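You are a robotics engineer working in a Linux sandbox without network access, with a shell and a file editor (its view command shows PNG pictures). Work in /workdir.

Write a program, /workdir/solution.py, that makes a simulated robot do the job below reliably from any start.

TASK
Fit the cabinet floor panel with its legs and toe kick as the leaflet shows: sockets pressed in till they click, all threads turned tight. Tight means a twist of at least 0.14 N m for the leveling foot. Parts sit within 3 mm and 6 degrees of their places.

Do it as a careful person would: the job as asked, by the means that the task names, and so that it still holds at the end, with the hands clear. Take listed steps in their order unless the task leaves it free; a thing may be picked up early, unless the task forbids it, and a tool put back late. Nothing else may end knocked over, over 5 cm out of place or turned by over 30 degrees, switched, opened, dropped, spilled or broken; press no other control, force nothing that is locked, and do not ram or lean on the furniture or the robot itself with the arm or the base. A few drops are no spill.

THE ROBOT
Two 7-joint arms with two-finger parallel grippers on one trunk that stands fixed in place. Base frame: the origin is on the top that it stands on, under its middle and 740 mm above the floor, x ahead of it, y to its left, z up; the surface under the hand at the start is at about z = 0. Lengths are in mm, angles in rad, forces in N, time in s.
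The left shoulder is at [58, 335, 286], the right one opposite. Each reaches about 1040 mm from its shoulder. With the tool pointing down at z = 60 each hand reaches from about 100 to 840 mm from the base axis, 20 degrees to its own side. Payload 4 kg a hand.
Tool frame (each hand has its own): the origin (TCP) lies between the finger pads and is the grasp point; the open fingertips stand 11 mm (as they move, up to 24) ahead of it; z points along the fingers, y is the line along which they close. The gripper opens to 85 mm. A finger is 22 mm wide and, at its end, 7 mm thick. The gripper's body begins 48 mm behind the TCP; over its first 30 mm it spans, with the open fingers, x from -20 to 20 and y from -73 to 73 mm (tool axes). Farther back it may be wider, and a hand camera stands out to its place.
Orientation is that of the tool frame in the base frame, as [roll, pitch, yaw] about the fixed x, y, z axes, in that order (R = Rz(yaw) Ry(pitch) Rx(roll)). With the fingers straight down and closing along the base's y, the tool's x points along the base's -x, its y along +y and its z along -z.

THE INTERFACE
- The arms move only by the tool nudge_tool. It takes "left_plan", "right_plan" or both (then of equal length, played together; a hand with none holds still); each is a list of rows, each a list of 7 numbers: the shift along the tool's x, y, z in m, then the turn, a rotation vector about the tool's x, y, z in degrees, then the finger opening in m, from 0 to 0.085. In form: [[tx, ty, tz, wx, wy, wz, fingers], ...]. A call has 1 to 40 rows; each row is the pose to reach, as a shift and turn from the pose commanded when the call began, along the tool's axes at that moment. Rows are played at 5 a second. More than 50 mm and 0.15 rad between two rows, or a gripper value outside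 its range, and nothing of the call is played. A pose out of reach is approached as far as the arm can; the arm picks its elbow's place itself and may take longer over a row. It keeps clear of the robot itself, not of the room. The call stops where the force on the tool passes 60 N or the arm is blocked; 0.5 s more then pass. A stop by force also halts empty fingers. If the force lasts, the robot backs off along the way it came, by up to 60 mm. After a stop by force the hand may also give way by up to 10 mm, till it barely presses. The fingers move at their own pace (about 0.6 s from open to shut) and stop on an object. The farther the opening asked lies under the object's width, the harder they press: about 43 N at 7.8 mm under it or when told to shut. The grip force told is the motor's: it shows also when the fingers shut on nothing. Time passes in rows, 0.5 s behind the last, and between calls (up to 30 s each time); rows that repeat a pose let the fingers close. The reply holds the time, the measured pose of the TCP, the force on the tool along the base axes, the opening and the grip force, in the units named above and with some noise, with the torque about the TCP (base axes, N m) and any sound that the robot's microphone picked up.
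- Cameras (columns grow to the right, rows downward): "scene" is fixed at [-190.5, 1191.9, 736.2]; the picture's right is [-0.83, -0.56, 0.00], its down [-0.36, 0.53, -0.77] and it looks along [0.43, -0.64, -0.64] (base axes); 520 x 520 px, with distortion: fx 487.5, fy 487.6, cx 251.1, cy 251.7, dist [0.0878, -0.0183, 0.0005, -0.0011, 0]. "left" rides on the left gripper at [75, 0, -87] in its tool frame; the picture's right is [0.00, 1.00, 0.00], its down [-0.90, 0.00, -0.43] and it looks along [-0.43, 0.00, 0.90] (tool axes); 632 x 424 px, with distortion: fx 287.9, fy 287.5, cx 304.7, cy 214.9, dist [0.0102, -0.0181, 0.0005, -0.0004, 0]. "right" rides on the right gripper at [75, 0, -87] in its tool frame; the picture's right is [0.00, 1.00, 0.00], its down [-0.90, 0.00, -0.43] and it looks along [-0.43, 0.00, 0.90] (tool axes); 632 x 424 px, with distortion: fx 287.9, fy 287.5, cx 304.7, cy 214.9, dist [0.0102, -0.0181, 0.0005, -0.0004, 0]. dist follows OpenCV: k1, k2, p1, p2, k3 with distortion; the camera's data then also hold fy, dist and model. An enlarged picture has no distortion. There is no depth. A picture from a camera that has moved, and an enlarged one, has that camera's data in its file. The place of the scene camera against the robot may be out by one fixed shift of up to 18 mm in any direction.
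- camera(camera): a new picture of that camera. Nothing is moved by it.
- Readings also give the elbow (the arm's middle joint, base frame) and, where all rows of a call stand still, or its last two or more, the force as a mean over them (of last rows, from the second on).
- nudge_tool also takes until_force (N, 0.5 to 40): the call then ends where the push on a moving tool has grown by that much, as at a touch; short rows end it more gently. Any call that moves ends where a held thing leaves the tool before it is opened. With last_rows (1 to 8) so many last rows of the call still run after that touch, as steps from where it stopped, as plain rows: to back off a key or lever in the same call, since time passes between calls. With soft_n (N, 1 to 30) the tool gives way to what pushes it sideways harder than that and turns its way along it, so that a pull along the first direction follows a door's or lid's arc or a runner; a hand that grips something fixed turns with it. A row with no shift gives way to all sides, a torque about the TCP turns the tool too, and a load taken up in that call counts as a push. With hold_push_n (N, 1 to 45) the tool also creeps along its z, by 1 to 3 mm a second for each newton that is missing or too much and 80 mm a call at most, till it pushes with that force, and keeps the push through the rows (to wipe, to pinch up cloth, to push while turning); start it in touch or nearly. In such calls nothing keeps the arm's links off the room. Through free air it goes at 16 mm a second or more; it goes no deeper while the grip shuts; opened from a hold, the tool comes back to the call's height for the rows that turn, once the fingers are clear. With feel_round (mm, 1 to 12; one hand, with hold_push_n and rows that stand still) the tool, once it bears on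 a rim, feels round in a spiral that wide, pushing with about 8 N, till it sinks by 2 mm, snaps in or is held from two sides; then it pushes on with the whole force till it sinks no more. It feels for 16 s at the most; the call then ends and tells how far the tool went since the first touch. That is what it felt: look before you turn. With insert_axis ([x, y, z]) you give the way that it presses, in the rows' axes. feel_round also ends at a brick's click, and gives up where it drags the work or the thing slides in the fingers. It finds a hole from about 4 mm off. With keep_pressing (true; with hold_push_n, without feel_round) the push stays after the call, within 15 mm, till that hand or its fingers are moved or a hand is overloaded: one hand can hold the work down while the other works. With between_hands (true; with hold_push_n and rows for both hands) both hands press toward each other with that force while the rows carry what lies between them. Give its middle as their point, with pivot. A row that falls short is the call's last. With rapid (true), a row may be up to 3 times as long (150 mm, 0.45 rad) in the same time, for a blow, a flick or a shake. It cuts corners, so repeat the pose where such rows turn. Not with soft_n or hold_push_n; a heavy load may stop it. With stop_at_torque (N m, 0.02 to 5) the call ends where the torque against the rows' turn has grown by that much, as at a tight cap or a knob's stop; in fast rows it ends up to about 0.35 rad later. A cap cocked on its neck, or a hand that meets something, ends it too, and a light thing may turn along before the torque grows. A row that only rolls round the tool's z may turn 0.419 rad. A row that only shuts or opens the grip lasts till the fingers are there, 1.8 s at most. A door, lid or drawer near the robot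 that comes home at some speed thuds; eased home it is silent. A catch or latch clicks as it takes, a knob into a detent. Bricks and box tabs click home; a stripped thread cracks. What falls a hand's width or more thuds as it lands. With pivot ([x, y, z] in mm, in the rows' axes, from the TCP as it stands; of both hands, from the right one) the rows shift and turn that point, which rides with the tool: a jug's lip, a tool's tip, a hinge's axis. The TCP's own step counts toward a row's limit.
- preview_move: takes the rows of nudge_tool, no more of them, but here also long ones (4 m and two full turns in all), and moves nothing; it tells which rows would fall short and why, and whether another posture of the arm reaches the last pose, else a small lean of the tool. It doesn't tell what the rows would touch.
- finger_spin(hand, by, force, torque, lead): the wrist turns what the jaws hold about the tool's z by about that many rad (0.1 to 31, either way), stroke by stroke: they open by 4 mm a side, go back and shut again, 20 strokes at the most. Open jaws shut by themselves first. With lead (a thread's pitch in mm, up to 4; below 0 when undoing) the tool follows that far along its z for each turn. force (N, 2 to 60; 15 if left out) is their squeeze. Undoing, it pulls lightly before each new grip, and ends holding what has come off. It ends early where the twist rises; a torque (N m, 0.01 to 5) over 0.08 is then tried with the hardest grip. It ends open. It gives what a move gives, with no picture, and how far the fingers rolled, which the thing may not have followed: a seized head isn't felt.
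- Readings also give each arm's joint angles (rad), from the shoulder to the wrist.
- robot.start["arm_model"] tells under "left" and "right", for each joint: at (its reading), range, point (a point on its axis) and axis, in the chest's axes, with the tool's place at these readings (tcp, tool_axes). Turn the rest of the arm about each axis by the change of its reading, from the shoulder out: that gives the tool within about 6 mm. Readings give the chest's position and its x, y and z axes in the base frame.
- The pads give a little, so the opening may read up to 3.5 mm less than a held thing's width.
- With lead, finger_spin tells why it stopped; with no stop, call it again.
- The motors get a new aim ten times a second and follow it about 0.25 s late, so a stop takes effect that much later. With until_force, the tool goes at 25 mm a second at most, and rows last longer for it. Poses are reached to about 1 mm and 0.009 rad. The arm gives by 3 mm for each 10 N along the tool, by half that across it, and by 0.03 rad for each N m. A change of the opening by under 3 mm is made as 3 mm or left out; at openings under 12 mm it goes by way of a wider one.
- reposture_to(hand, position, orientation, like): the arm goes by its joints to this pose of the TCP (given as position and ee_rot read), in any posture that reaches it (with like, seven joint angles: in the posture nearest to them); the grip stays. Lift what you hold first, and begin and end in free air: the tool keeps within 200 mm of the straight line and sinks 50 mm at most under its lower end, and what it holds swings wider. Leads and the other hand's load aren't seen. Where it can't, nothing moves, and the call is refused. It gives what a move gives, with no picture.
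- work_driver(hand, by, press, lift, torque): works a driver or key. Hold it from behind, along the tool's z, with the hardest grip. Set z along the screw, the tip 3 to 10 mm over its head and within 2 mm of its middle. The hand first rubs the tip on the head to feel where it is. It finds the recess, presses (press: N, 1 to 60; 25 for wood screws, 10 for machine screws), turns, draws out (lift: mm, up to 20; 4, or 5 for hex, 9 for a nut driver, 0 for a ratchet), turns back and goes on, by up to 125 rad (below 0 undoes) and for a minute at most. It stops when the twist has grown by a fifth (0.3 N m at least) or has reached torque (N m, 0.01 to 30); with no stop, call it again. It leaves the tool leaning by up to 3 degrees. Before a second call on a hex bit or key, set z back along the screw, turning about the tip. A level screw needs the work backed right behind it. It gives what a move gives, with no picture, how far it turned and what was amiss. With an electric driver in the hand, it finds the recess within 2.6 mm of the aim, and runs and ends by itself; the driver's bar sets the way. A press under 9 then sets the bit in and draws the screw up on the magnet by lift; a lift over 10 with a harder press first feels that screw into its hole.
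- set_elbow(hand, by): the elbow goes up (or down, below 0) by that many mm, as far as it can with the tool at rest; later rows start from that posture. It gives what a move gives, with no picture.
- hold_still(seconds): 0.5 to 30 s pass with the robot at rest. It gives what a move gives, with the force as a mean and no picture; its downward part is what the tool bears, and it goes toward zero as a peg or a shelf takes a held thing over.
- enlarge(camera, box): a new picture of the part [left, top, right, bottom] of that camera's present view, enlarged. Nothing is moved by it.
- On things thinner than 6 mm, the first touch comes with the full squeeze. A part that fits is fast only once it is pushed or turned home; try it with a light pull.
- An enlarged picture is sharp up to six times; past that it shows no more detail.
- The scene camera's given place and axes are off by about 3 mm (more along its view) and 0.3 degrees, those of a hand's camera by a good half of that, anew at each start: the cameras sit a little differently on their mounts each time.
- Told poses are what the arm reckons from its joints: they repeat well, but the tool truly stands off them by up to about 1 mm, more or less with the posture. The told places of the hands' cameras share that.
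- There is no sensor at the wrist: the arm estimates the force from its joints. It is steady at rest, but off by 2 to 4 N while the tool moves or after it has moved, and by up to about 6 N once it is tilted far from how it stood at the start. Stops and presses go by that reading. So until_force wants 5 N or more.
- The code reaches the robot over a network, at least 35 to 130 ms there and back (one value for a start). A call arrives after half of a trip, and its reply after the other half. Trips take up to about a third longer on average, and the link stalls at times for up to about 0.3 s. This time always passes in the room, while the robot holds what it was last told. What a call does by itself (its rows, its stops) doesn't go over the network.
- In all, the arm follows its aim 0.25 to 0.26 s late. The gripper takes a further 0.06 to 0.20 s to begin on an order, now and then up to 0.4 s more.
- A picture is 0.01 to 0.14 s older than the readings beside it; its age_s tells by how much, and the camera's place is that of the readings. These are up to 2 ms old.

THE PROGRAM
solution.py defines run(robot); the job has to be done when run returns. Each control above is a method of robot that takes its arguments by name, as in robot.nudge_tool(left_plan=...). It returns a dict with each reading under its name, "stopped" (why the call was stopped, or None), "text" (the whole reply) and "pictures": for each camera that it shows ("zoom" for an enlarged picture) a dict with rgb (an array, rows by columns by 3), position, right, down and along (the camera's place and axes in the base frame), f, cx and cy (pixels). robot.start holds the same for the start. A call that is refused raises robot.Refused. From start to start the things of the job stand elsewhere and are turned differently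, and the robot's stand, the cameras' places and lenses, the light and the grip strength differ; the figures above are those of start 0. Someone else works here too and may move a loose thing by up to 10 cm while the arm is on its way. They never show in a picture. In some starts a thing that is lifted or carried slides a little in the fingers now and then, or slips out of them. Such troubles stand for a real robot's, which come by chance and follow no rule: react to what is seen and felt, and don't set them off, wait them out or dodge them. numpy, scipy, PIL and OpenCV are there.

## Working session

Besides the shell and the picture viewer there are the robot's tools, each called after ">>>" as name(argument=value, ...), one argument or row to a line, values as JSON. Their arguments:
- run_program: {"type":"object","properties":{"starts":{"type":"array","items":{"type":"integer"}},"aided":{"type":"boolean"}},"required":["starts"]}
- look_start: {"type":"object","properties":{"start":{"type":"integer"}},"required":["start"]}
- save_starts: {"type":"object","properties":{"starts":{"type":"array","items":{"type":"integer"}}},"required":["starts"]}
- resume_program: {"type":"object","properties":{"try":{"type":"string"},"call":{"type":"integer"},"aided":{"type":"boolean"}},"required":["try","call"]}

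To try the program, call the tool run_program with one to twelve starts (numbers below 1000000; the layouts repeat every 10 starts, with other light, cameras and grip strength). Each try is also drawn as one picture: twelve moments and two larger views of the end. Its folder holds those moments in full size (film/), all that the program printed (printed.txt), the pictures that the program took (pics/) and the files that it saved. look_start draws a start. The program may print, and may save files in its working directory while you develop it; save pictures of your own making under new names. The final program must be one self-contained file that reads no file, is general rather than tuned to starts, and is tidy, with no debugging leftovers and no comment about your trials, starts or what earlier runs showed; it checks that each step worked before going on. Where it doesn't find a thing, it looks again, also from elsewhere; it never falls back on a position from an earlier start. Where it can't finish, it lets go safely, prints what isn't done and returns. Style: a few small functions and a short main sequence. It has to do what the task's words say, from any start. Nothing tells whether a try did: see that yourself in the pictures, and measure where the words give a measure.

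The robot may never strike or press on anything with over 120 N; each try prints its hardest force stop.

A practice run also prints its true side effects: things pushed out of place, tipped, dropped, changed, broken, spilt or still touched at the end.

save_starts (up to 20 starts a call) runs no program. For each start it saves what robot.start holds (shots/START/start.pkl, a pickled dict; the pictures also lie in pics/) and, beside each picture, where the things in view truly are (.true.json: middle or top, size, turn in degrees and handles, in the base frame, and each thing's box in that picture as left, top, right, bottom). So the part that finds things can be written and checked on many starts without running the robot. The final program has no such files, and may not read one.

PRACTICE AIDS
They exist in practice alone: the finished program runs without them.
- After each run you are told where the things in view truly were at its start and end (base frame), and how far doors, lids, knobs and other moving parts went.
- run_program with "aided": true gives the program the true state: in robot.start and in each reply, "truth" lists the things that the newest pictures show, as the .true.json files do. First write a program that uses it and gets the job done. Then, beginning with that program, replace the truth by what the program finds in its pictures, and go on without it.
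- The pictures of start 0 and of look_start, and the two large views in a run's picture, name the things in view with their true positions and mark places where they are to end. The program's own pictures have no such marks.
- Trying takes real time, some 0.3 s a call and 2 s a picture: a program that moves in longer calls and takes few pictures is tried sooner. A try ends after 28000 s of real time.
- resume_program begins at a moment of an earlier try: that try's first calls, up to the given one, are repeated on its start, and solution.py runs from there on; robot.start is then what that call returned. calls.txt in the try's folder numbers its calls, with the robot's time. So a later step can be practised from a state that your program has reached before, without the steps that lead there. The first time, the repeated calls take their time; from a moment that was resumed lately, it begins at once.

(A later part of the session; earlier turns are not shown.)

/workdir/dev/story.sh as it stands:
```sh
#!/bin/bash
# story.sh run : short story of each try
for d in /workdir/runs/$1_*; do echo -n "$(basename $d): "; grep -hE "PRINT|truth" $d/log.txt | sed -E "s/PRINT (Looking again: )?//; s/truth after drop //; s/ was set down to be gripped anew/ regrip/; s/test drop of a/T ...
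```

>>> run_program(
  starts=[30,31,32,33,34,45,36,37,48,39],
  aided=true,
)

```text
start 30: the program ran to its end; ended at 2075 s after 888 calls; force stops 0; side effects: plinth foot1 on the floor; picture: runs/027_start30/film.png
truly, at the start (base frame, mm): cabinet floor panel middle [256.0, 536.0, 10.0], turned -88.0 degrees; cabinet leg middle [394.0, 165.0, 47.0], turned -41.0 degrees; cabinet leg middle [424.0, 575.0, 47.0], turned 86.0 degrees; cabinet leg middle [340.0, 286.0, 47.0], turned -98.0 degrees; cabinet leg middle [254.0, 306.0, 47.0], turned 91.0 degrees; toe kick middle [300.0, 749.0, 52.0], turned 0.0 degrees; leg socket middle [40.0, 790.0, 21.0], turned -139.0 degrees; leveling foot middle [52.0, 605.0, 16.0], turned 13.0 degrees; leg socket middle [229.0, 904.0, 21.0], turned 117.0 degrees; leveling foot middle [426.0, 247.0, 16.0], turned -131.0 degrees; leg socket middle [328.0, 919.0, 21.0], turned -34.0 degrees; leveling foot middle [218.0, 210.0, 16.0], turned 117.0 degrees; leg socket middle [543.0, 790.0, 21.0], turned -108.0 degrees; leveling foot middle [531.0, 202.0, 16.0], turned -32.0 degrees; leaflet middle [554.0, 520.0, 133.0], turned -90.0 degrees; wall tile middle [405.0, 67.0, 5.0], turned -89.0 degrees
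truly, at the end (base frame, mm): cabinet floor panel middle [255.0, 536.0, 10.0], turned -88.0 degrees; cabinet leg middle [334.0, 433.0, 72.0], turned -18.0 degrees; cabinet leg middle [328.0, 643.0, 72.0], turned -18.0 degrees; cabinet leg middle [186.0, 639.0, 72.0], turned -76.0 degrees; cabinet leg middle [192.0, 429.0, 72.0], turned -91.0 degrees; toe kick middle [175.0, 534.0, 65.0], turned -88.0 degrees; leg socket middle [186.0, 639.0, 29.0], turned -169.0 degrees; leveling foot middle [328.0, 643.0, 115.0], turned -78.0 degrees; leg socket middle [328.0, 643.0, 29.0], turned -166.0 degrees; leg socket middle [334.0, 433.0, 29.0], turned -83.0 degrees; leveling foot middle [192.0, 429.0, 115.0], turned -64.0 degrees; leg socket middle [192.0, 429.0, 29.0], turned 147.0 degrees; leveling foot middle [334.0, 433.0, 115.0], turned -24.0 degrees
Giving up: a foot is nowhere to be seen.
Not done: 1 x foot to fit, 1 x foot to tighten.

start 31: the program ran to its end; ended at 2271 s after 964 calls; force stops 0; side effects: none; picture: runs/027_start31/film.png
truly, at the start (base frame, mm): cabinet floor panel middle [342.0, 93.0, 10.0], turned -92.0 degrees; cabinet leg middle [125.0, 48.0, 47.0], turned -108.0 degrees; cabinet leg middle [382.0, -270.0, 47.0], turned -125.0 degrees; cabinet leg middle [210.0, -259.0, 47.0], turned 54.0 degrees; cabinet leg middle [564.0, -250.0, 47.0], turned 47.0 degrees; toe kick middle [350.0, 299.0, 52.0], turned 0.0 degrees; leg socket middle [569.0, 337.0, 21.0], turned -106.0 degrees; leveling foot middle [126.0, -186.0, 16.0], turned -57.0 degrees; leg socket middle [170.0, 432.0, 21.0], turned -172.0 degrees; leveling foot middle [113.0, -50.0, 16.0], turned 137.0 degrees; leg socket middle [456.0, 446.0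, 21.0], turned -55.0 degrees; leveling foot middle [444.0, -147.0, 16.0], turned -63.0 degrees; leg socket middle [283.0, 470.0, 21.0], turned 112.0 degrees; leveling foot middle [301.0, -180.0, 16.0], turned -136.0 degrees; bumper tin middle [425.0, 585.0, 10.0], turned -90.0 degrees; wax carton middle [357.0, 585.0, 9.0], turned -88.0 degrees
truly, at the end (base frame, mm): cabinet floor panel middle [343.0, 91.0, 10.0], turned -92.0 degrees; cabinet leg middle [273.0, -11.0, 72.0], turned -130.0 degrees; cabinet leg middle [415.0, -17.0, 72.0], turned -118.0 degrees; cabinet leg middle [422.0, 194.0, 72.0], turned -21.0 degrees; cabinet leg middle [281.0, 199.0, 72.0], turned 166.0 degrees; toe kick middle [263.0, 94.0, 65.0], turned 88.0 degrees; leg socket middle [423.0, 193.0, 29.0], turned 120.0 degrees; leveling foot middle [281.0, 199.0, 115.0], turned -9.0 degrees; leg socket middle [281.0, 199.0, 29.0], turned -89.0 degrees; leveling foot middle [273.0, -11.0, 115.0], turned 161.0 degrees; leg socket middle [273.0, -11.0, 29.0], turned -115.0 degrees; leveling foot middle [415.0, -17.0, 115.0], turned 34.0 degrees; leg socket middle [415.0, -16.0, 29.0], turned 36.0 degrees; leveling foot middle [422.0, 194.0, 115.0], turned -115.0 degrees; teal box middle [140.0, 800.0, 2.0], turned -90.0 degrees; teal box right side middle [140.0, 679.0, 2.0], turned to 0.0 degrees (shut 90.0, open 0.0)
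truly, parts that move: teal box right side turns from 90 (shut) to 0 (open) degrees: 0 at the start, 0 to 0 on the way, 0 at the end; teal box lid turns from 90 (shut) to 0 (open) degrees: 0 at the start, 0 to 0 on the way, 0 at the end; teal box back wall turns from 90 (shut) to 0 (open) degrees: -0 at the start, -0 to -0 on the way, -0 at the end; teal box front wall turns from 90 (shut) to 0 (open) degrees: -0 at the start, -0 to -0 on the way, -0 at the end; teal box left lid wing turns from 90 (shut) to 0 (open) degrees: 0 at the start, 0 to 0 on the way, 0 at the end; teal box left back ear turns from 90 (shut) to 0 (open) degrees: 0 at the start, 0 to 0 on the way, 0 at the end; teal box right front ear turns from 90 (shut) to 0 (open) degrees: -0 at the start, -0 to -0 on the way, -0 at the end; teal box right lid wing turns from 90 (shut) to 0 (open) degrees: 0 at the start, 0 to 0 on the way, 0 at the end
Done.

start 32: the program ran to its end; ended at 1835 s after 778 calls; force stops 0; side effects: none; picture: runs/027_start32/film.png
truly, at the start (base frame, mm): cabinet floor panel middle [317.0, -6.0, 10.0], turned -91.0 degrees; cabinet leg middle [339.0, -395.0, 47.0], turned 149.0 degrees; cabinet leg middle [148.0, -111.0, 47.0], turned -30.0 degrees; cabinet leg middle [471.0, 27.0, 47.0], turned 9.0 degrees; cabinet leg middle [211.0, -223.0, 47.0], turned 140.0 degrees; toe kick middle [350.0, 199.0, 52.0], turned 0.0 degrees; leg socket middle [176.0, 344.0, 21.0], turned 140.0 degrees; leveling foot middle [191.0, -335.0, 16.0], turned -164.0 degrees; leg socket middle [381.0, 296.0, 21.0], turned -25.0 degrees; leveling foot middle [324.0, -263.0, 16.0], turned -81.0 degrees; leg socket middle [481.0, 290.0, 21.0], turned -155.0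 degrees; leveling foot middle [457.0, -276.0, 16.0], turned -111.0 degrees; leg socket middle [420.0, 385.0, 21.0], turned -105.0 degrees; leveling foot middle [418.0, -376.0, 16.0], turned -161.0 degrees; bumper tin middle [425.0, 485.0, 10.0], turned -90.0 degrees; wax carton middle [357.0, 485.0, 9.0], turned -88.0 degrees
truly, at the end (base frame, mm): cabinet floor panel middle [318.0, -6.0, 10.0], turned -91.0 degrees; cabinet leg middle [392.0, -112.0, 72.0], turned 172.0 degrees; cabinet leg middle [396.0, 97.0, 72.0], turned 23.0 degrees; cabinet leg middle [250.0, -110.0, 72.0], turned -29.0 degrees; cabinet leg middle [254.0, 100.0, 72.0], turned 155.0 degrees; toe kick middle [238.0, -5.0, 65.0], turned -91.0 degrees; leg socket middle [392.0, -113.0, 29.0], turned 26.0 degrees; leveling foot middle [396.0, 97.0, 115.0], turned -166.0 degrees; leg socket middle [250.0, -110.0, 29.0], turned -69.0 degrees; leveling foot middle [254.0, 100.0, 115.0], turned -48.0 degrees; leg socket middle [254.0, 100.0, 29.0], turned 85.0 degrees; leveling foot middle [392.0, -112.0, 115.0], turned -163.0 degrees; leg socket middle [396.0, 97.0, 29.0], turned 165.0 degrees; leveling foot middle [250.0, -110.0, 115.0], turned -168.0 degrees; teal box middle [140.0, 700.0, 2.0], turned -90.0 degrees; teal box left side middle [140.0, 821.0, 2.0], turned to 0.0 degrees (shut 90.0, open 0.0)
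truly, parts that move: teal box left side turns from 90 (shut) to 0 (open) degrees: 0 at the start, 0 to 0 on the way, 0 at the end; teal box right lid wing turns from 90 (shut) to 0 (open) degrees: 0 at the start, 0 to 0 on the way, 0 at the end; teal box left lid wing turns from 90 (shut) to 0 (open) degrees: 0 at the start, 0 to 0 on the way, 0 at the end; teal box left back ear turns from 90 (shut) to 0 (open) degrees: 0 at the start, 0 to 0 on the way, 0 at the end; teal box lid turns from 90 (shut) to 0 (open) degrees: 0 at the start, 0 to 0 on the way, 0 at the end; teal box front wall turns from 90 (shut) to 0 (open) degrees: -0 at the start, -0 to -0 on the way, -0 at the end; teal box back wall turns from 90 (shut) to 0 (open) degrees: -0 at the start, -0 to -0 on the way, -0 at the end
Done.

start 33: the program ran to its end; ended at 758 s after 342 calls; force stops 0; side effects: none; picture: runs/027_start33/film.png
truly, at the start (base frame, mm): cabinet floor panel middle [364.0, -22.0, 10.0], turned -89.0 degrees; cabinet leg middle [453.0, -227.0, 47.0], turned 119.0 degrees; cabinet leg middle [371.0, -223.0, 47.0], turned -89.0 degrees; cabinet leg middle [541.0, -335.0, 47.0], turned -61.0 degrees; cabinet leg middle [202.0, -213.0, 47.0], turned -81.0 degrees; toe kick middle [350.0, 199.0, 52.0], turned 0.0 degrees; leg socket middle [280.0, 283.0, 21.0], turned 103.0 degrees; leveling foot middle [156.0, 10.0, 16.0], turned -127.0 degrees; leg socket middle [387.0, 312.0, 21.0], turned -177.0 degrees; leveling foot middle [268.0, -271.0, 16.0], turned -94.0 degrees; leg socket middle [168.0, 335.0, 21.0], turned -147.0 degrees; leveling foot middle [314.0, -348.0, 16.0], turned 84.0 degrees; leg socket middle [572.0, 312.0, 21.0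], turned -94.0 degrees; leveling foot middle [390.0, -349.0, 16.0], turned -103.0 degrees; leaflet middle [604.0, -30.0, 133.0], turned -90.0 degrees; wall tile middle [455.0, -483.0, 5.0], turned -89.0 degrees
truly, at the end (base frame, mm): cabinet floor panel middle [365.0, -22.0, 10.0], turned -89.0 degrees; cabinet leg middle [330.0, -100.0, 35.0], turned 56.0 degrees; cabinet leg middle [443.0, -126.0, 72.0], turned -74.0 degrees; cabinet leg middle [300.0, -128.0, 72.0], turned -31.0 degrees; cabinet leg middle [202.0, -213.0, 47.0], turned -81.0 degrees; toe kick middle [350.0, 199.0, 52.0], turned 0.0 degrees; leg socket middle [300.0, -128.0, 29.0], turned 45.0 degrees; leveling foot middle [156.0, 10.0, 16.0], turned -127.0 degrees; leg socket middle [297.0, 82.0, 29.0], turned 138.0 degrees; leveling foot middle [268.0, -271.0, 16.0], turned -94.0 degrees; leg socket middle [442.0, -126.0, 29.0], turned -75.0 degrees; leveling foot middle [314.0, -348.0, 16.0], turned 84.0 degrees; leg socket middle [439.0, 84.0, 29.0], turned 149.0 degrees; leveling foot middle [390.0, -349.0, 16.0], turned -103.0 degrees; teal box middle [140.0, 700.0, 2.0], turned -90.0 degrees; teal box left side middle [140.0, 821.0, 2.0], turned to 0.0 degrees (shut 90.0, open 0.0)
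truly, parts that move: teal box left side turns from 90 (shut) to 0 (open) degrees: 0 at the start, 0 to 0 on the way, 0 at the end; teal box front wall turns from 90 (shut) to 0 (open) degrees: -0 at the start, -0 to -0 on the way, -0 at the end; teal box back wall turns from 90 (shut) to 0 (open) degrees: -0 at the start, -0 to -0 on the way, -0 at the end; teal box right lid wing turns from 90 (shut) to 0 (open) degrees: 0 at the start, 0 to 0 on the way, 0 at the end; teal box left lid wing turns from 90 (shut) to 0 (open) degrees: 0 at the start, 0 to 0 on the way, 0 at the end; teal box left back ear turns from 90 (shut) to 0 (open) degrees: 0 at the start, 0 to 0 on the way, 0 at the end
Giving up: a leg is out of reach.
Not done: 2 x leg to fit, 4 x foot to fit, the toe kick to fit, 4 x foot to tighten.

start 34: the program ran to its end; ended at 678 s after 257 calls; force stops 0; side effects: none; picture: runs/027_start34/film.png
truly, at the start (base frame, mm): cabinet floor panel middle [355.0, -42.0, 10.0], turned -83.0 degrees; cabinet leg middle [105.0, -179.0, 47.0], turned 24.0 degrees; cabinet leg middle [478.0, -369.0, 47.0], turned 155.0 degrees; cabinet leg middle [180.0, -160.0, 47.0], turned 149.0 degrees; cabinet leg middle [156.0, -276.0, 47.0], turned 10.0 degrees; toe kick middle [350.0, 199.0, 52.0], turned 0.0 degrees; leg socket middle [355.0, 360.0, 21.0], turned -14.0 degrees; leveling foot middle [222.0, -280.0, 16.0], turned -19.0 degrees; leg socket middle [113.0, 194.0, 21.0], turned -170.0 degrees; leveling foot middle [402.0, -303.0, 16.0], turned 93.0 degrees; leg socket middle [432.0, 279.0, 21.0], turned 5.0 degrees; leveling foot middle [325.0, -290.0, 16.0], turned 119.0 degrees; leg socket middle [458.0, 360.0,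 21.0], turned 87.0 degrees; leveling foot middle [328.0, -381.0, 16.0], turned 110.0 degrees; leaflet middle [604.0, -30.0, 133.0], turned -90.0 degrees; bumper tin middle [425.0, 485.0, 10.0], turned -90.0 degrees
truly, at the end (base frame, mm): cabinet floor panel middle [354.0, -42.0, 10.0], turned -83.0 degrees; cabinet leg middle [290.0, 137.0, 16.0], turned -86.0 degrees; cabinet leg middle [478.0, -369.0, 47.0], turned 155.0 degrees; cabinet leg middle [180.0, -160.0, 47.0], turned 149.0 degrees; cabinet leg middle [156.0, -276.0, 47.0], turned 10.0 degrees; toe kick middle [345.0, 200.0, 52.0], turned 0.0 degrees; leg socket middle [275.0, 54.0, 29.0], turned -59.0 degrees; leveling foot middle [222.0, -280.0, 16.0], turned -19.0 degrees; leg socket middle [443.0, -136.0, 29.0], turned 71.0 degrees; leveling foot middle [402.0, -303.0, 16.0], turned 93.0 degrees; leg socket middle [416.0, 72.0, 29.0], turned -88.0 degrees; leveling foot middle [325.0, -290.0, 16.0], turned 119.0 degrees; leg socket middle [302.0, -154.0, 29.0], turned -33.0 degrees; leveling foot middle [328.0, -381.0, 16.0], turned 110.0 degrees; wall tile middle [215.0, -617.0, 5.0], turned -88.0 degrees; teal box right side middle [140.0, 579.0, 2.0], turned to 0.0 degrees (shut 90.0, open 0.0)
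truly, parts that move: teal box back wall turns from 90 (shut) to 0 (open) degrees: -0 at the start, -0 to -0 on the way, -0 at the end; teal box right side turns from 90 (shut) to 0 (open) degrees: 0 at the start, 0 to 0 on the way, 0 at the end; teal box front wall turns from 90 (shut) to 0 (open) degrees: -0 at the start, -0 to -0 on the way, -0 at the end; teal box right lid wing turns from 90 (shut) to 0 (open) degrees: 0 at the start, 0 to 0 on the way, 0 at the end; teal box lid turns from 90 (shut) to 0 (open) degrees: 0 at the start, 0 to 0 on the way, 0 at the end; teal box left lid wing turns from 90 (shut) to 0 (open) degrees: 0 at the start, 0 to 0 on the way, 0 at the end; teal box right back ear turns from 90 (shut) to 0 (open) degrees: 0 at the start, 0 to 0 on the way, 0 at the end
Giving up: a leg is out of reach.
Not done: 4 x leg to fit, 4 x foot to fit, the toe kick to fit, 4 x foot to tighten.

start 45: the program ran to its end; ended at 1863 s after 809 calls; force stops 0; side effects: none; picture: runs/027_start45/film.png
truly, at the start (base frame, mm): cabinet floor panel middle [339.0, -61.0, 10.0], turned -90.0 degrees; cabinet leg middle [337.0, -308.0, 47.0], turned -17.0 degrees; cabinet leg middle [261.0, -305.0, 47.0], turned -103.0 degrees; cabinet leg middle [202.0, -374.0, 47.0], turned 72.0 degrees; cabinet leg middle [434.0, -253.0, 47.0], turned 136.0 degrees; toe kick middle [350.0, 199.0, 52.0], turned 0.0 degrees; leg socket middle [177.0, 322.0, 21.0], turned 149.0 degrees; leveling foot middle [155.0, -151.0, 16.0], turned 107.0 degrees; leg socket middle [145.0, -18.0, 21.0], turned 25.0 degrees; leveling foot middle [367.0, -376.0, 16.0], turned 105.0 degrees; leg socket middle [334.0, 338.0, 21.0], turned 150.0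 degrees; leveling foot middle [65.0, -160.0, 16.0], turned -153.0 degrees; leg socket middle [542.0, 308.0, 21.0], turned 165.0 degrees; leveling foot middle [530.0, -335.0, 16.0], turned -56.0 degrees; leaflet middle [604.0, -30.0, 133.0], turned -90.0 degrees; wall tile middle [455.0, -483.0, 5.0], turned -89.0 degrees
truly, at the end (base frame, mm): cabinet floor panel middle [340.0, -62.0, 10.0], turned -90.0 degrees; cabinet leg middle [275.0, 43.0, 72.0], turned -154.0 degrees; cabinet leg middle [417.0, 42.0, 72.0], turned -92.0 degrees; cabinet leg middle [274.0, -167.0, 72.0], turned 111.0 degrees; cabinet leg middle [416.0, -167.0, 72.0], turned 135.0 degrees; toe kick middle [261.0, -62.0, 65.0], turned -90.0 degrees; leg socket middle [416.0, -168.0, 29.0], turned 133.0 degrees; leveling foot middle [417.0, 42.0, 115.0], turned -151.0 degrees; leg socket middle [274.0, -167.0, 29.0], turned 25.0 degrees; leveling foot middle [416.0, -167.0, 115.0], turned 132.0 degrees; leg socket middle [416.0, 42.0, 29.0], turned 106.0 degrees; leveling foot middle [275.0, 43.0, 115.0], turned -117.0 degrees; leg socket middle [274.0, 43.0, 29.0], turned 149.0 degrees; leveling foot middle [274.0, -167.0, 115.0], turned -98.0 degrees; teal box middle [140.0, 700.0, 2.0], turned -90.0 degrees; teal box left side middle [140.0, 821.0, 2.0], turned to 0.0 degrees (shut 90.0, open 0.0)
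truly, parts that move: teal box left side turns from 90 (shut) to 0 (open) degrees: 0 at the start, 0 to 0 on the way, 0 at the end; teal box right lid wing turns from 90 (shut) to 0 (open) degrees: 0 at the start, 0 to 0 on the way, 0 at the end; teal box left back ear turns from 90 (shut) to 0 (open) degrees: 0 at the start, 0 to 0 on the way, 0 at the end; teal box left lid wing turns from 90 (shut) to 0 (open) degrees: 0 at the start, 0 to 0 on the way, 0 at the end; teal box front wall turns from 90 (shut) to 0 (open) degrees: -0 at the start, -0 to -0 on the way, -0 at the end; teal box back wall turns from 90 (shut) to 0 (open) degrees: -0 at the start, -0 to -0 on the way, -0 at the end; teal box wall top turns from 90 (shut) to 0 (open) degrees: -0 at the start, -0 to -0 on the way, -0 at the end; teal box left front ear turns from 90 (shut) to 0 (open) degrees: -0 at the start, -0 to -0 on the way, -0 at the end
Done.

start 36: the program ran to its end; ended at 2088 s after 894 calls; force stops 0; side effects: none; picture: runs/027_start36/film.png
truly, at the start (base frame, mm): cabinet floor panel middle [333.0, 199.0, 10.0], turned -91.0 degrees; cabinet leg middle [127.0, 192.0, 47.0], turned 7.0 degrees; cabinet leg middle [430.0, -32.0, 47.0], turned 51.0 degrees; cabinet leg middle [244.0, 2.0, 47.0], turned 29.0 degrees; cabinet leg middle [328.0, -39.0, 47.0], turned 95.0 degrees; toe kick middle [350.0, 399.0, 52.0], turned 0.0 degrees; leg socket middle [278.0, 516.0, 21.0], turned 178.0 degrees; leveling foot middle [103.0, -162.0, 16.0], turned -63.0 degrees; leg socket middle [401.0, 594.0, 21.0], turned 7.0 degrees; leveling foot middle [249.0, -139.0, 16.0], turned 161.0 degrees; leg socket middle [397.0, 479.0, 21.0], turned -180.0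 degrees; leveling foot middle [108.0, 14.0, 16.0], turned -23.0 degrees; leg socket middle [504.0, 534.0, 21.0], turned -116.0 degrees; leveling foot middle [592.0, -103.0, 16.0], turned 28.0 degrees; wax carton middle [357.0, 685.0, 9.0], turned -88.0 degrees; bumper tin middle [425.0, 685.0, 10.0], turned -90.0 degrees
truly, at the end (base frame, mm): cabinet floor panel middle [335.0, 197.0, 10.0], turned -91.0 degrees; cabinet leg middle [272.0, 304.0, 72.0], turned 0.0 degrees; cabinet leg middle [267.0, 94.0, 72.0], turned 27.0 degrees; cabinet leg middle [409.0, 90.0, 72.0], turned 40.0 degrees; cabinet leg middle [414.0, 300.0, 72.0], turned -83.0 degrees; toe kick middle [256.0, 199.0, 65.0], turned 89.0 degrees; leg socket middle [413.0, 300.0, 29.0], turned 43.0 degrees; leveling foot middle [414.0, 300.0, 115.0], turned -10.0 degrees; leg socket middle [267.0, 94.0, 29.0], turned -99.0 degrees; leveling foot middle [409.0, 90.0, 115.0], turned -173.0 degrees; leg socket middle [409.0, 90.0, 29.0], turned 61.0 degrees; leveling foot middle [267.0, 94.0, 115.0], turned -32.0 degrees; leg socket middle [271.0, 304.0, 29.0], turned -168.0 degrees; leveling foot middle [272.0, 304.0, 115.0], turned -62.0 degrees; teal box right side middle [140.0, 779.0, 2.0], turned to 0.0 degrees (shut 90.0, open 0.0); teal box right front ear middle [28.0, 779.0, 2.0], turned to -0.0 degrees (shut 90.0, open 0.0)
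truly, parts that move: teal box right side turns from 90 (shut) to 0 (open) degrees: 0 at the start, 0 to 0 on the way, 0 at the end; teal box right lid wing turns from 90 (shut) to 0 (open) degrees: 0 at the start, 0 to 0 on the way, 0 at the end; teal box lid turns from 90 (shut) to 0 (open) degrees: 0 at the start, 0 to 0 on the way, 0 at the end; teal box right front ear turns from 90 (shut) to 0 (open) degrees: -0 at the start, -0 to -0 on the way, -0 at the end
Done.

start 37: the program ran to its end; ended at 1455 s after 632 calls; force stops 0; side effects: none; picture: runs/027_start37/film.png
truly, at the start (base frame, mm): cabinet floor panel middle [320.0, 167.0, 10.0], turned -89.0 degrees; cabinet leg middle [104.0, -35.0, 47.0], turned 143.0 degrees; cabinet leg middle [189.0, -29.0, 47.0], turned 3.0 degrees; cabinet leg middle [152.0, 98.0, 47.0], turned 8.0 degrees; cabinet leg middle [469.0, -136.0, 47.0], turned 96.0 degrees; toe kick middle [350.0, 399.0, 52.0], turned 0.0 degrees; leg socket middle [252.0, 492.0, 21.0], turned 24.0 degrees; leveling foot middle [37.0, -109.0, 16.0], turned 52.0 degrees; leg socket middle [102.0, 514.0, 21.0], turned 50.0 degrees; leveling foot middle [229.0, -97.0, 16.0], turned 61.0 degrees; leg socket middle [316.0, 580.0, 21.0], turned 175.0 degrees; leveling foot middle [400.0, -82.0, 16.0], turned 66.0 degrees; leg socket middle [580.0, 446.0, 21.0], turned 9.0 degrees; leveling foot middle [566.0, -118.0, 16.0], turned -63.0 degrees; bumper tin middle [425.0, 685.0, 10.0], turned -90.0 degrees; leaflet middle [604.0, 170.0, 133.0], turned -90.0 degrees
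truly, at the end (base frame, mm): cabinet floor panel middle [320.0, 166.0, 10.0], turned -89.0 degrees; cabinet leg middle [252.0, 269.0, 72.0], turned 144.0 degrees; cabinet leg middle [394.0, 270.0, 72.0], turned 49.0 degrees; cabinet leg middle [397.0, 63.0, 72.0], turned 39.0 degrees; cabinet leg middle [255.0, 61.0, 72.0], turned 120.0 degrees; toe kick middle [361.0, 335.0, 55.0], turned 0.0 degrees; leg socket middle [255.0, 60.0, 29.0], turned 45.0 degrees; leveling foot middle [37.0, -109.0, 16.0], turned 52.0 degrees; leg socket middle [252.0, 270.0, 29.0], turned -54.0 degrees; leveling foot middle [223.0, -104.0, 16.0], turned 65.0 degrees; leg socket middle [397.0, 63.0, 29.0], turned 50.0 degrees; leveling foot middle [400.0, -82.0, 16.0], turned 66.0 degrees; leg socket middle [394.0, 273.0, 29.0], turned -139.0 degrees; leveling foot middle [566.0, -118.0, 16.0], turned -63.0 degrees; teal box right side middle [140.0, 779.0, 2.0], turned to 0.0 degrees (shut 90.0, open 0.0); hinge pack middle [215.0, 685.0, 11.0], turned -87.0 degrees
truly, parts that move: teal box right side turns from 90 (shut) to 0 (open) degrees: 0 at the start, 0 to 0 on the way, 0 at the end; teal box right front ear turns from 90 (shut) to 0 (open) degrees: -0 at the start, -0 to -0 on the way, -0 at the end; teal box right lid wing turns from 90 (shut) to 0 (open) degrees: 0 at the start, 0 to 0 on the way, 0 at the end; teal box lid turns from 90 (shut) to 0 (open) degrees: 0 at the start, 0 to 0 on the way, 0 at the end; teal box right back ear turns from 90 (shut) to 0 (open) degrees: 0 at the start, 0 to 0 on the way, 0 at the end; teal box back wall turns from 90 (shut) to 0 (open) degrees: -0 at the start, -0 to -0 on the way, -0 at the end
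Giving up: the toe kick is out of reach.
Not done: 4 x foot to fit, the toe kick to fit, 4 x foot to tighten.

start 48: the program ran to its end; ended at 578 s after 267 calls; force stops 0; side effects: none; picture: runs/027_start48/film.png
truly, at the start (base frame, mm): cabinet floor panel middle [308.0, 377.0, 10.0], turned -93.0 degrees; cabinet leg middle [254.0, 163.0, 47.0], turned 150.0 degrees; cabinet leg middle [403.0, 17.0, 47.0], turned 15.0 degrees; cabinet leg middle [570.0, 117.0, 47.0], turned 17.0 degrees; cabinet leg middle [596.0, 47.0, 47.0], turned 26.0 degrees; toe kick middle [335.0, 584.0, 46.0], turned 180.0 degrees; leg socket middle [139.0, 682.0, 21.0], turned 5.0 degrees; leveling foot middle [499.0, 99.0, 16.0], turned 84.0 degrees; leg socket middle [229.0, 697.0, 21.0], turned 121.0 degrees; leveling foot middle [19.0, 174.0, 16.0], turned -71.0 degrees; leg socket middle [411.0, 779.0, 21.0], turned -121.0 degrees; leveling foot middle [190.0, 50.0, 16.0], turned -58.0 degrees; leg socket middle [548.0, 740.0, 21.0], turned -174.0 degrees; leveling foot middle [400.0, 156.0, 16.0], turned -136.0 degrees; wall tile middle [455.0, -83.0, 5.0], turned -89.0 degrees; wall tile middle [375.0, -83.0, 5.0], turned -88.0 degrees
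truly, at the end (base frame, mm): cabinet floor panel middle [306.0, 375.0, 10.0], turned -94.0 degrees; cabinet leg middle [375.0, 265.0, 72.0], turned 180.0 degrees; cabinet leg middle [247.0, 485.0, 72.0], turned 104.0 degrees; cabinet leg middle [570.0, 117.0, 47.0], turned 17.0 degrees; cabinet leg middle [493.0, 288.0, 16.0], turned -175.0 degrees; toe kick middle [333.0, 663.0, 30.0], turned -179.0 degrees; leg socket middle [247.0, 484.0, 29.0], turned -117.0 degrees; leveling foot middle [499.0, 99.0, 16.0], turned 84.0 degrees; leg socket middle [375.0, 266.0, 29.0], turned 22.0 degrees; leveling foot middle [19.0, 174.0, 16.0], turned -71.0 degrees; leg socket middle [389.0, 475.0, 29.0], turned -137.0 degrees; leveling foot middle [190.0, 50.0, 16.0], turned -58.0 degrees; leg socket middle [233.0, 275.0, 29.0], turned -44.0 degrees; leveling foot middle [400.0, 156.0, 16.0], turned -136.0 degrees; hinge pack middle [215.0, 885.0, 11.0], turned -87.0 degrees; pin carton middle [290.0, 885.0, 10.0], turned -94.0 degrees
Giving up: a leg is out of reach.
Not done: 2 x leg to fit, 4 x foot to fit, the toe kick to fit, 4 x foot to tighten.

start 39: the program ran to its end; ended at 2067 s after 911 calls; force stops 0; side effects: none; picture: runs/027_start39/film.png
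truly, at the start (base frame, mm): cabinet floor panel middle [364.0, -23.0, 10.0], turned -93.0 degrees; cabinet leg middle [130.0, -223.0, 47.0], turned -62.0 degrees; cabinet leg middle [399.0, -274.0, 47.0], turned 82.0 degrees; cabinet leg middle [93.0, -83.0, 47.0], turned 90.0 degrees; cabinet leg middle [450.0, -226.0, 47.0], turned -3.0 degrees; toe kick middle [350.0, 199.0, 52.0], turned 0.0 degrees; leg socket middle [152.0, 357.0, 21.0], turned -82.0 degrees; leveling foot middle [218.0, -229.0, 16.0], turned 10.0 degrees; leg socket middle [143.0, 237.0, 21.0], turned 95.0 degrees; leveling foot middle [331.0, -268.0, 16.0], turned -141.0 degrees; leg socket middle [418.0, 303.0, 21.0], turned 41.0 degrees; leveling foot middle [273.0, -374.0, 16.0], turned 92.0 degrees; leg socket middle [601.0, 270.0, 21.0], turned 64.0 degrees; leveling foot middle [617.0, -311.0, 16.0], turned 111.0 degrees; leaflet middle [604.0, -30.0, 133.0], turned -90.0 degrees; bumper tin middle [425.0, 485.0, 10.0], turned -90.0 degrees
truly, at the end (base frame, mm): cabinet floor panel middle [417.0, 3.0, 10.0], turned -78.0 degrees; cabinet leg middle [469.0, 121.0, 72.0], turned -113.0 degrees; cabinet leg middle [331.0, 92.0, 72.0], turned 18.0 degrees; cabinet leg middle [374.0, -113.0, 72.0], turned 143.0 degrees; cabinet leg middle [514.0, -84.0, 72.0], turned -147.0 degrees; toe kick middle [339.0, -14.0, 65.0], turned -78.0 degrees; leg socket middle [374.0, -114.0, 29.0], turned -7.0 degrees; leveling foot middle [469.0, 121.0, 115.0], turned 64.0 degrees; leg socket middle [513.0, -84.0, 29.0], turned -176.0 degrees; leveling foot middle [331.0, 92.0, 115.0], turned -176.0 degrees; leg socket middle [469.0, 121.0, 29.0], turned 94.0 degrees; leveling foot middle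 [374.0, -113.0, 115.0], turned 114.0 degrees; leg socket middle [330.0, 92.0, 29.0], turned -26.0 degrees; leveling foot middle [514.0, -84.0, 115.0], turned -152.0 degrees; teal box middle [140.0, 700.0, 2.0], turned -90.0 degrees; teal box left side middle [140.0, 821.0, 2.0], turned to 0.0 degrees (shut 90.0, open 0.0)
truly, parts that move: teal box left side turns from 90 (shut) to 0 (open) degrees: 0 at the start, 0 to 0 on the way, 0 at the end; teal box right lid wing turns from 90 (shut) to 0 (open) degrees: 0 at the start, 0 to 0 on the way, 0 at the end; teal box left lid wing turns from 90 (shut) to 0 (open) degrees: 0 at the start, 0 to 0 on the way, 0 at the end; teal box front wall turns from 90 (shut) to 0 (open) degrees: -0 at the start, -0 to -0 on the way, -0 at the end; teal box lid turns from 90 (shut) to 0 (open) degrees: 0 at the start, 0 to 0 on the way, 0 at the end; teal box left back ear turns from 90 (shut) to 0 (open) degrees: 0 at the start, 0 to 0 on the way, 0 at the end
Done.
```

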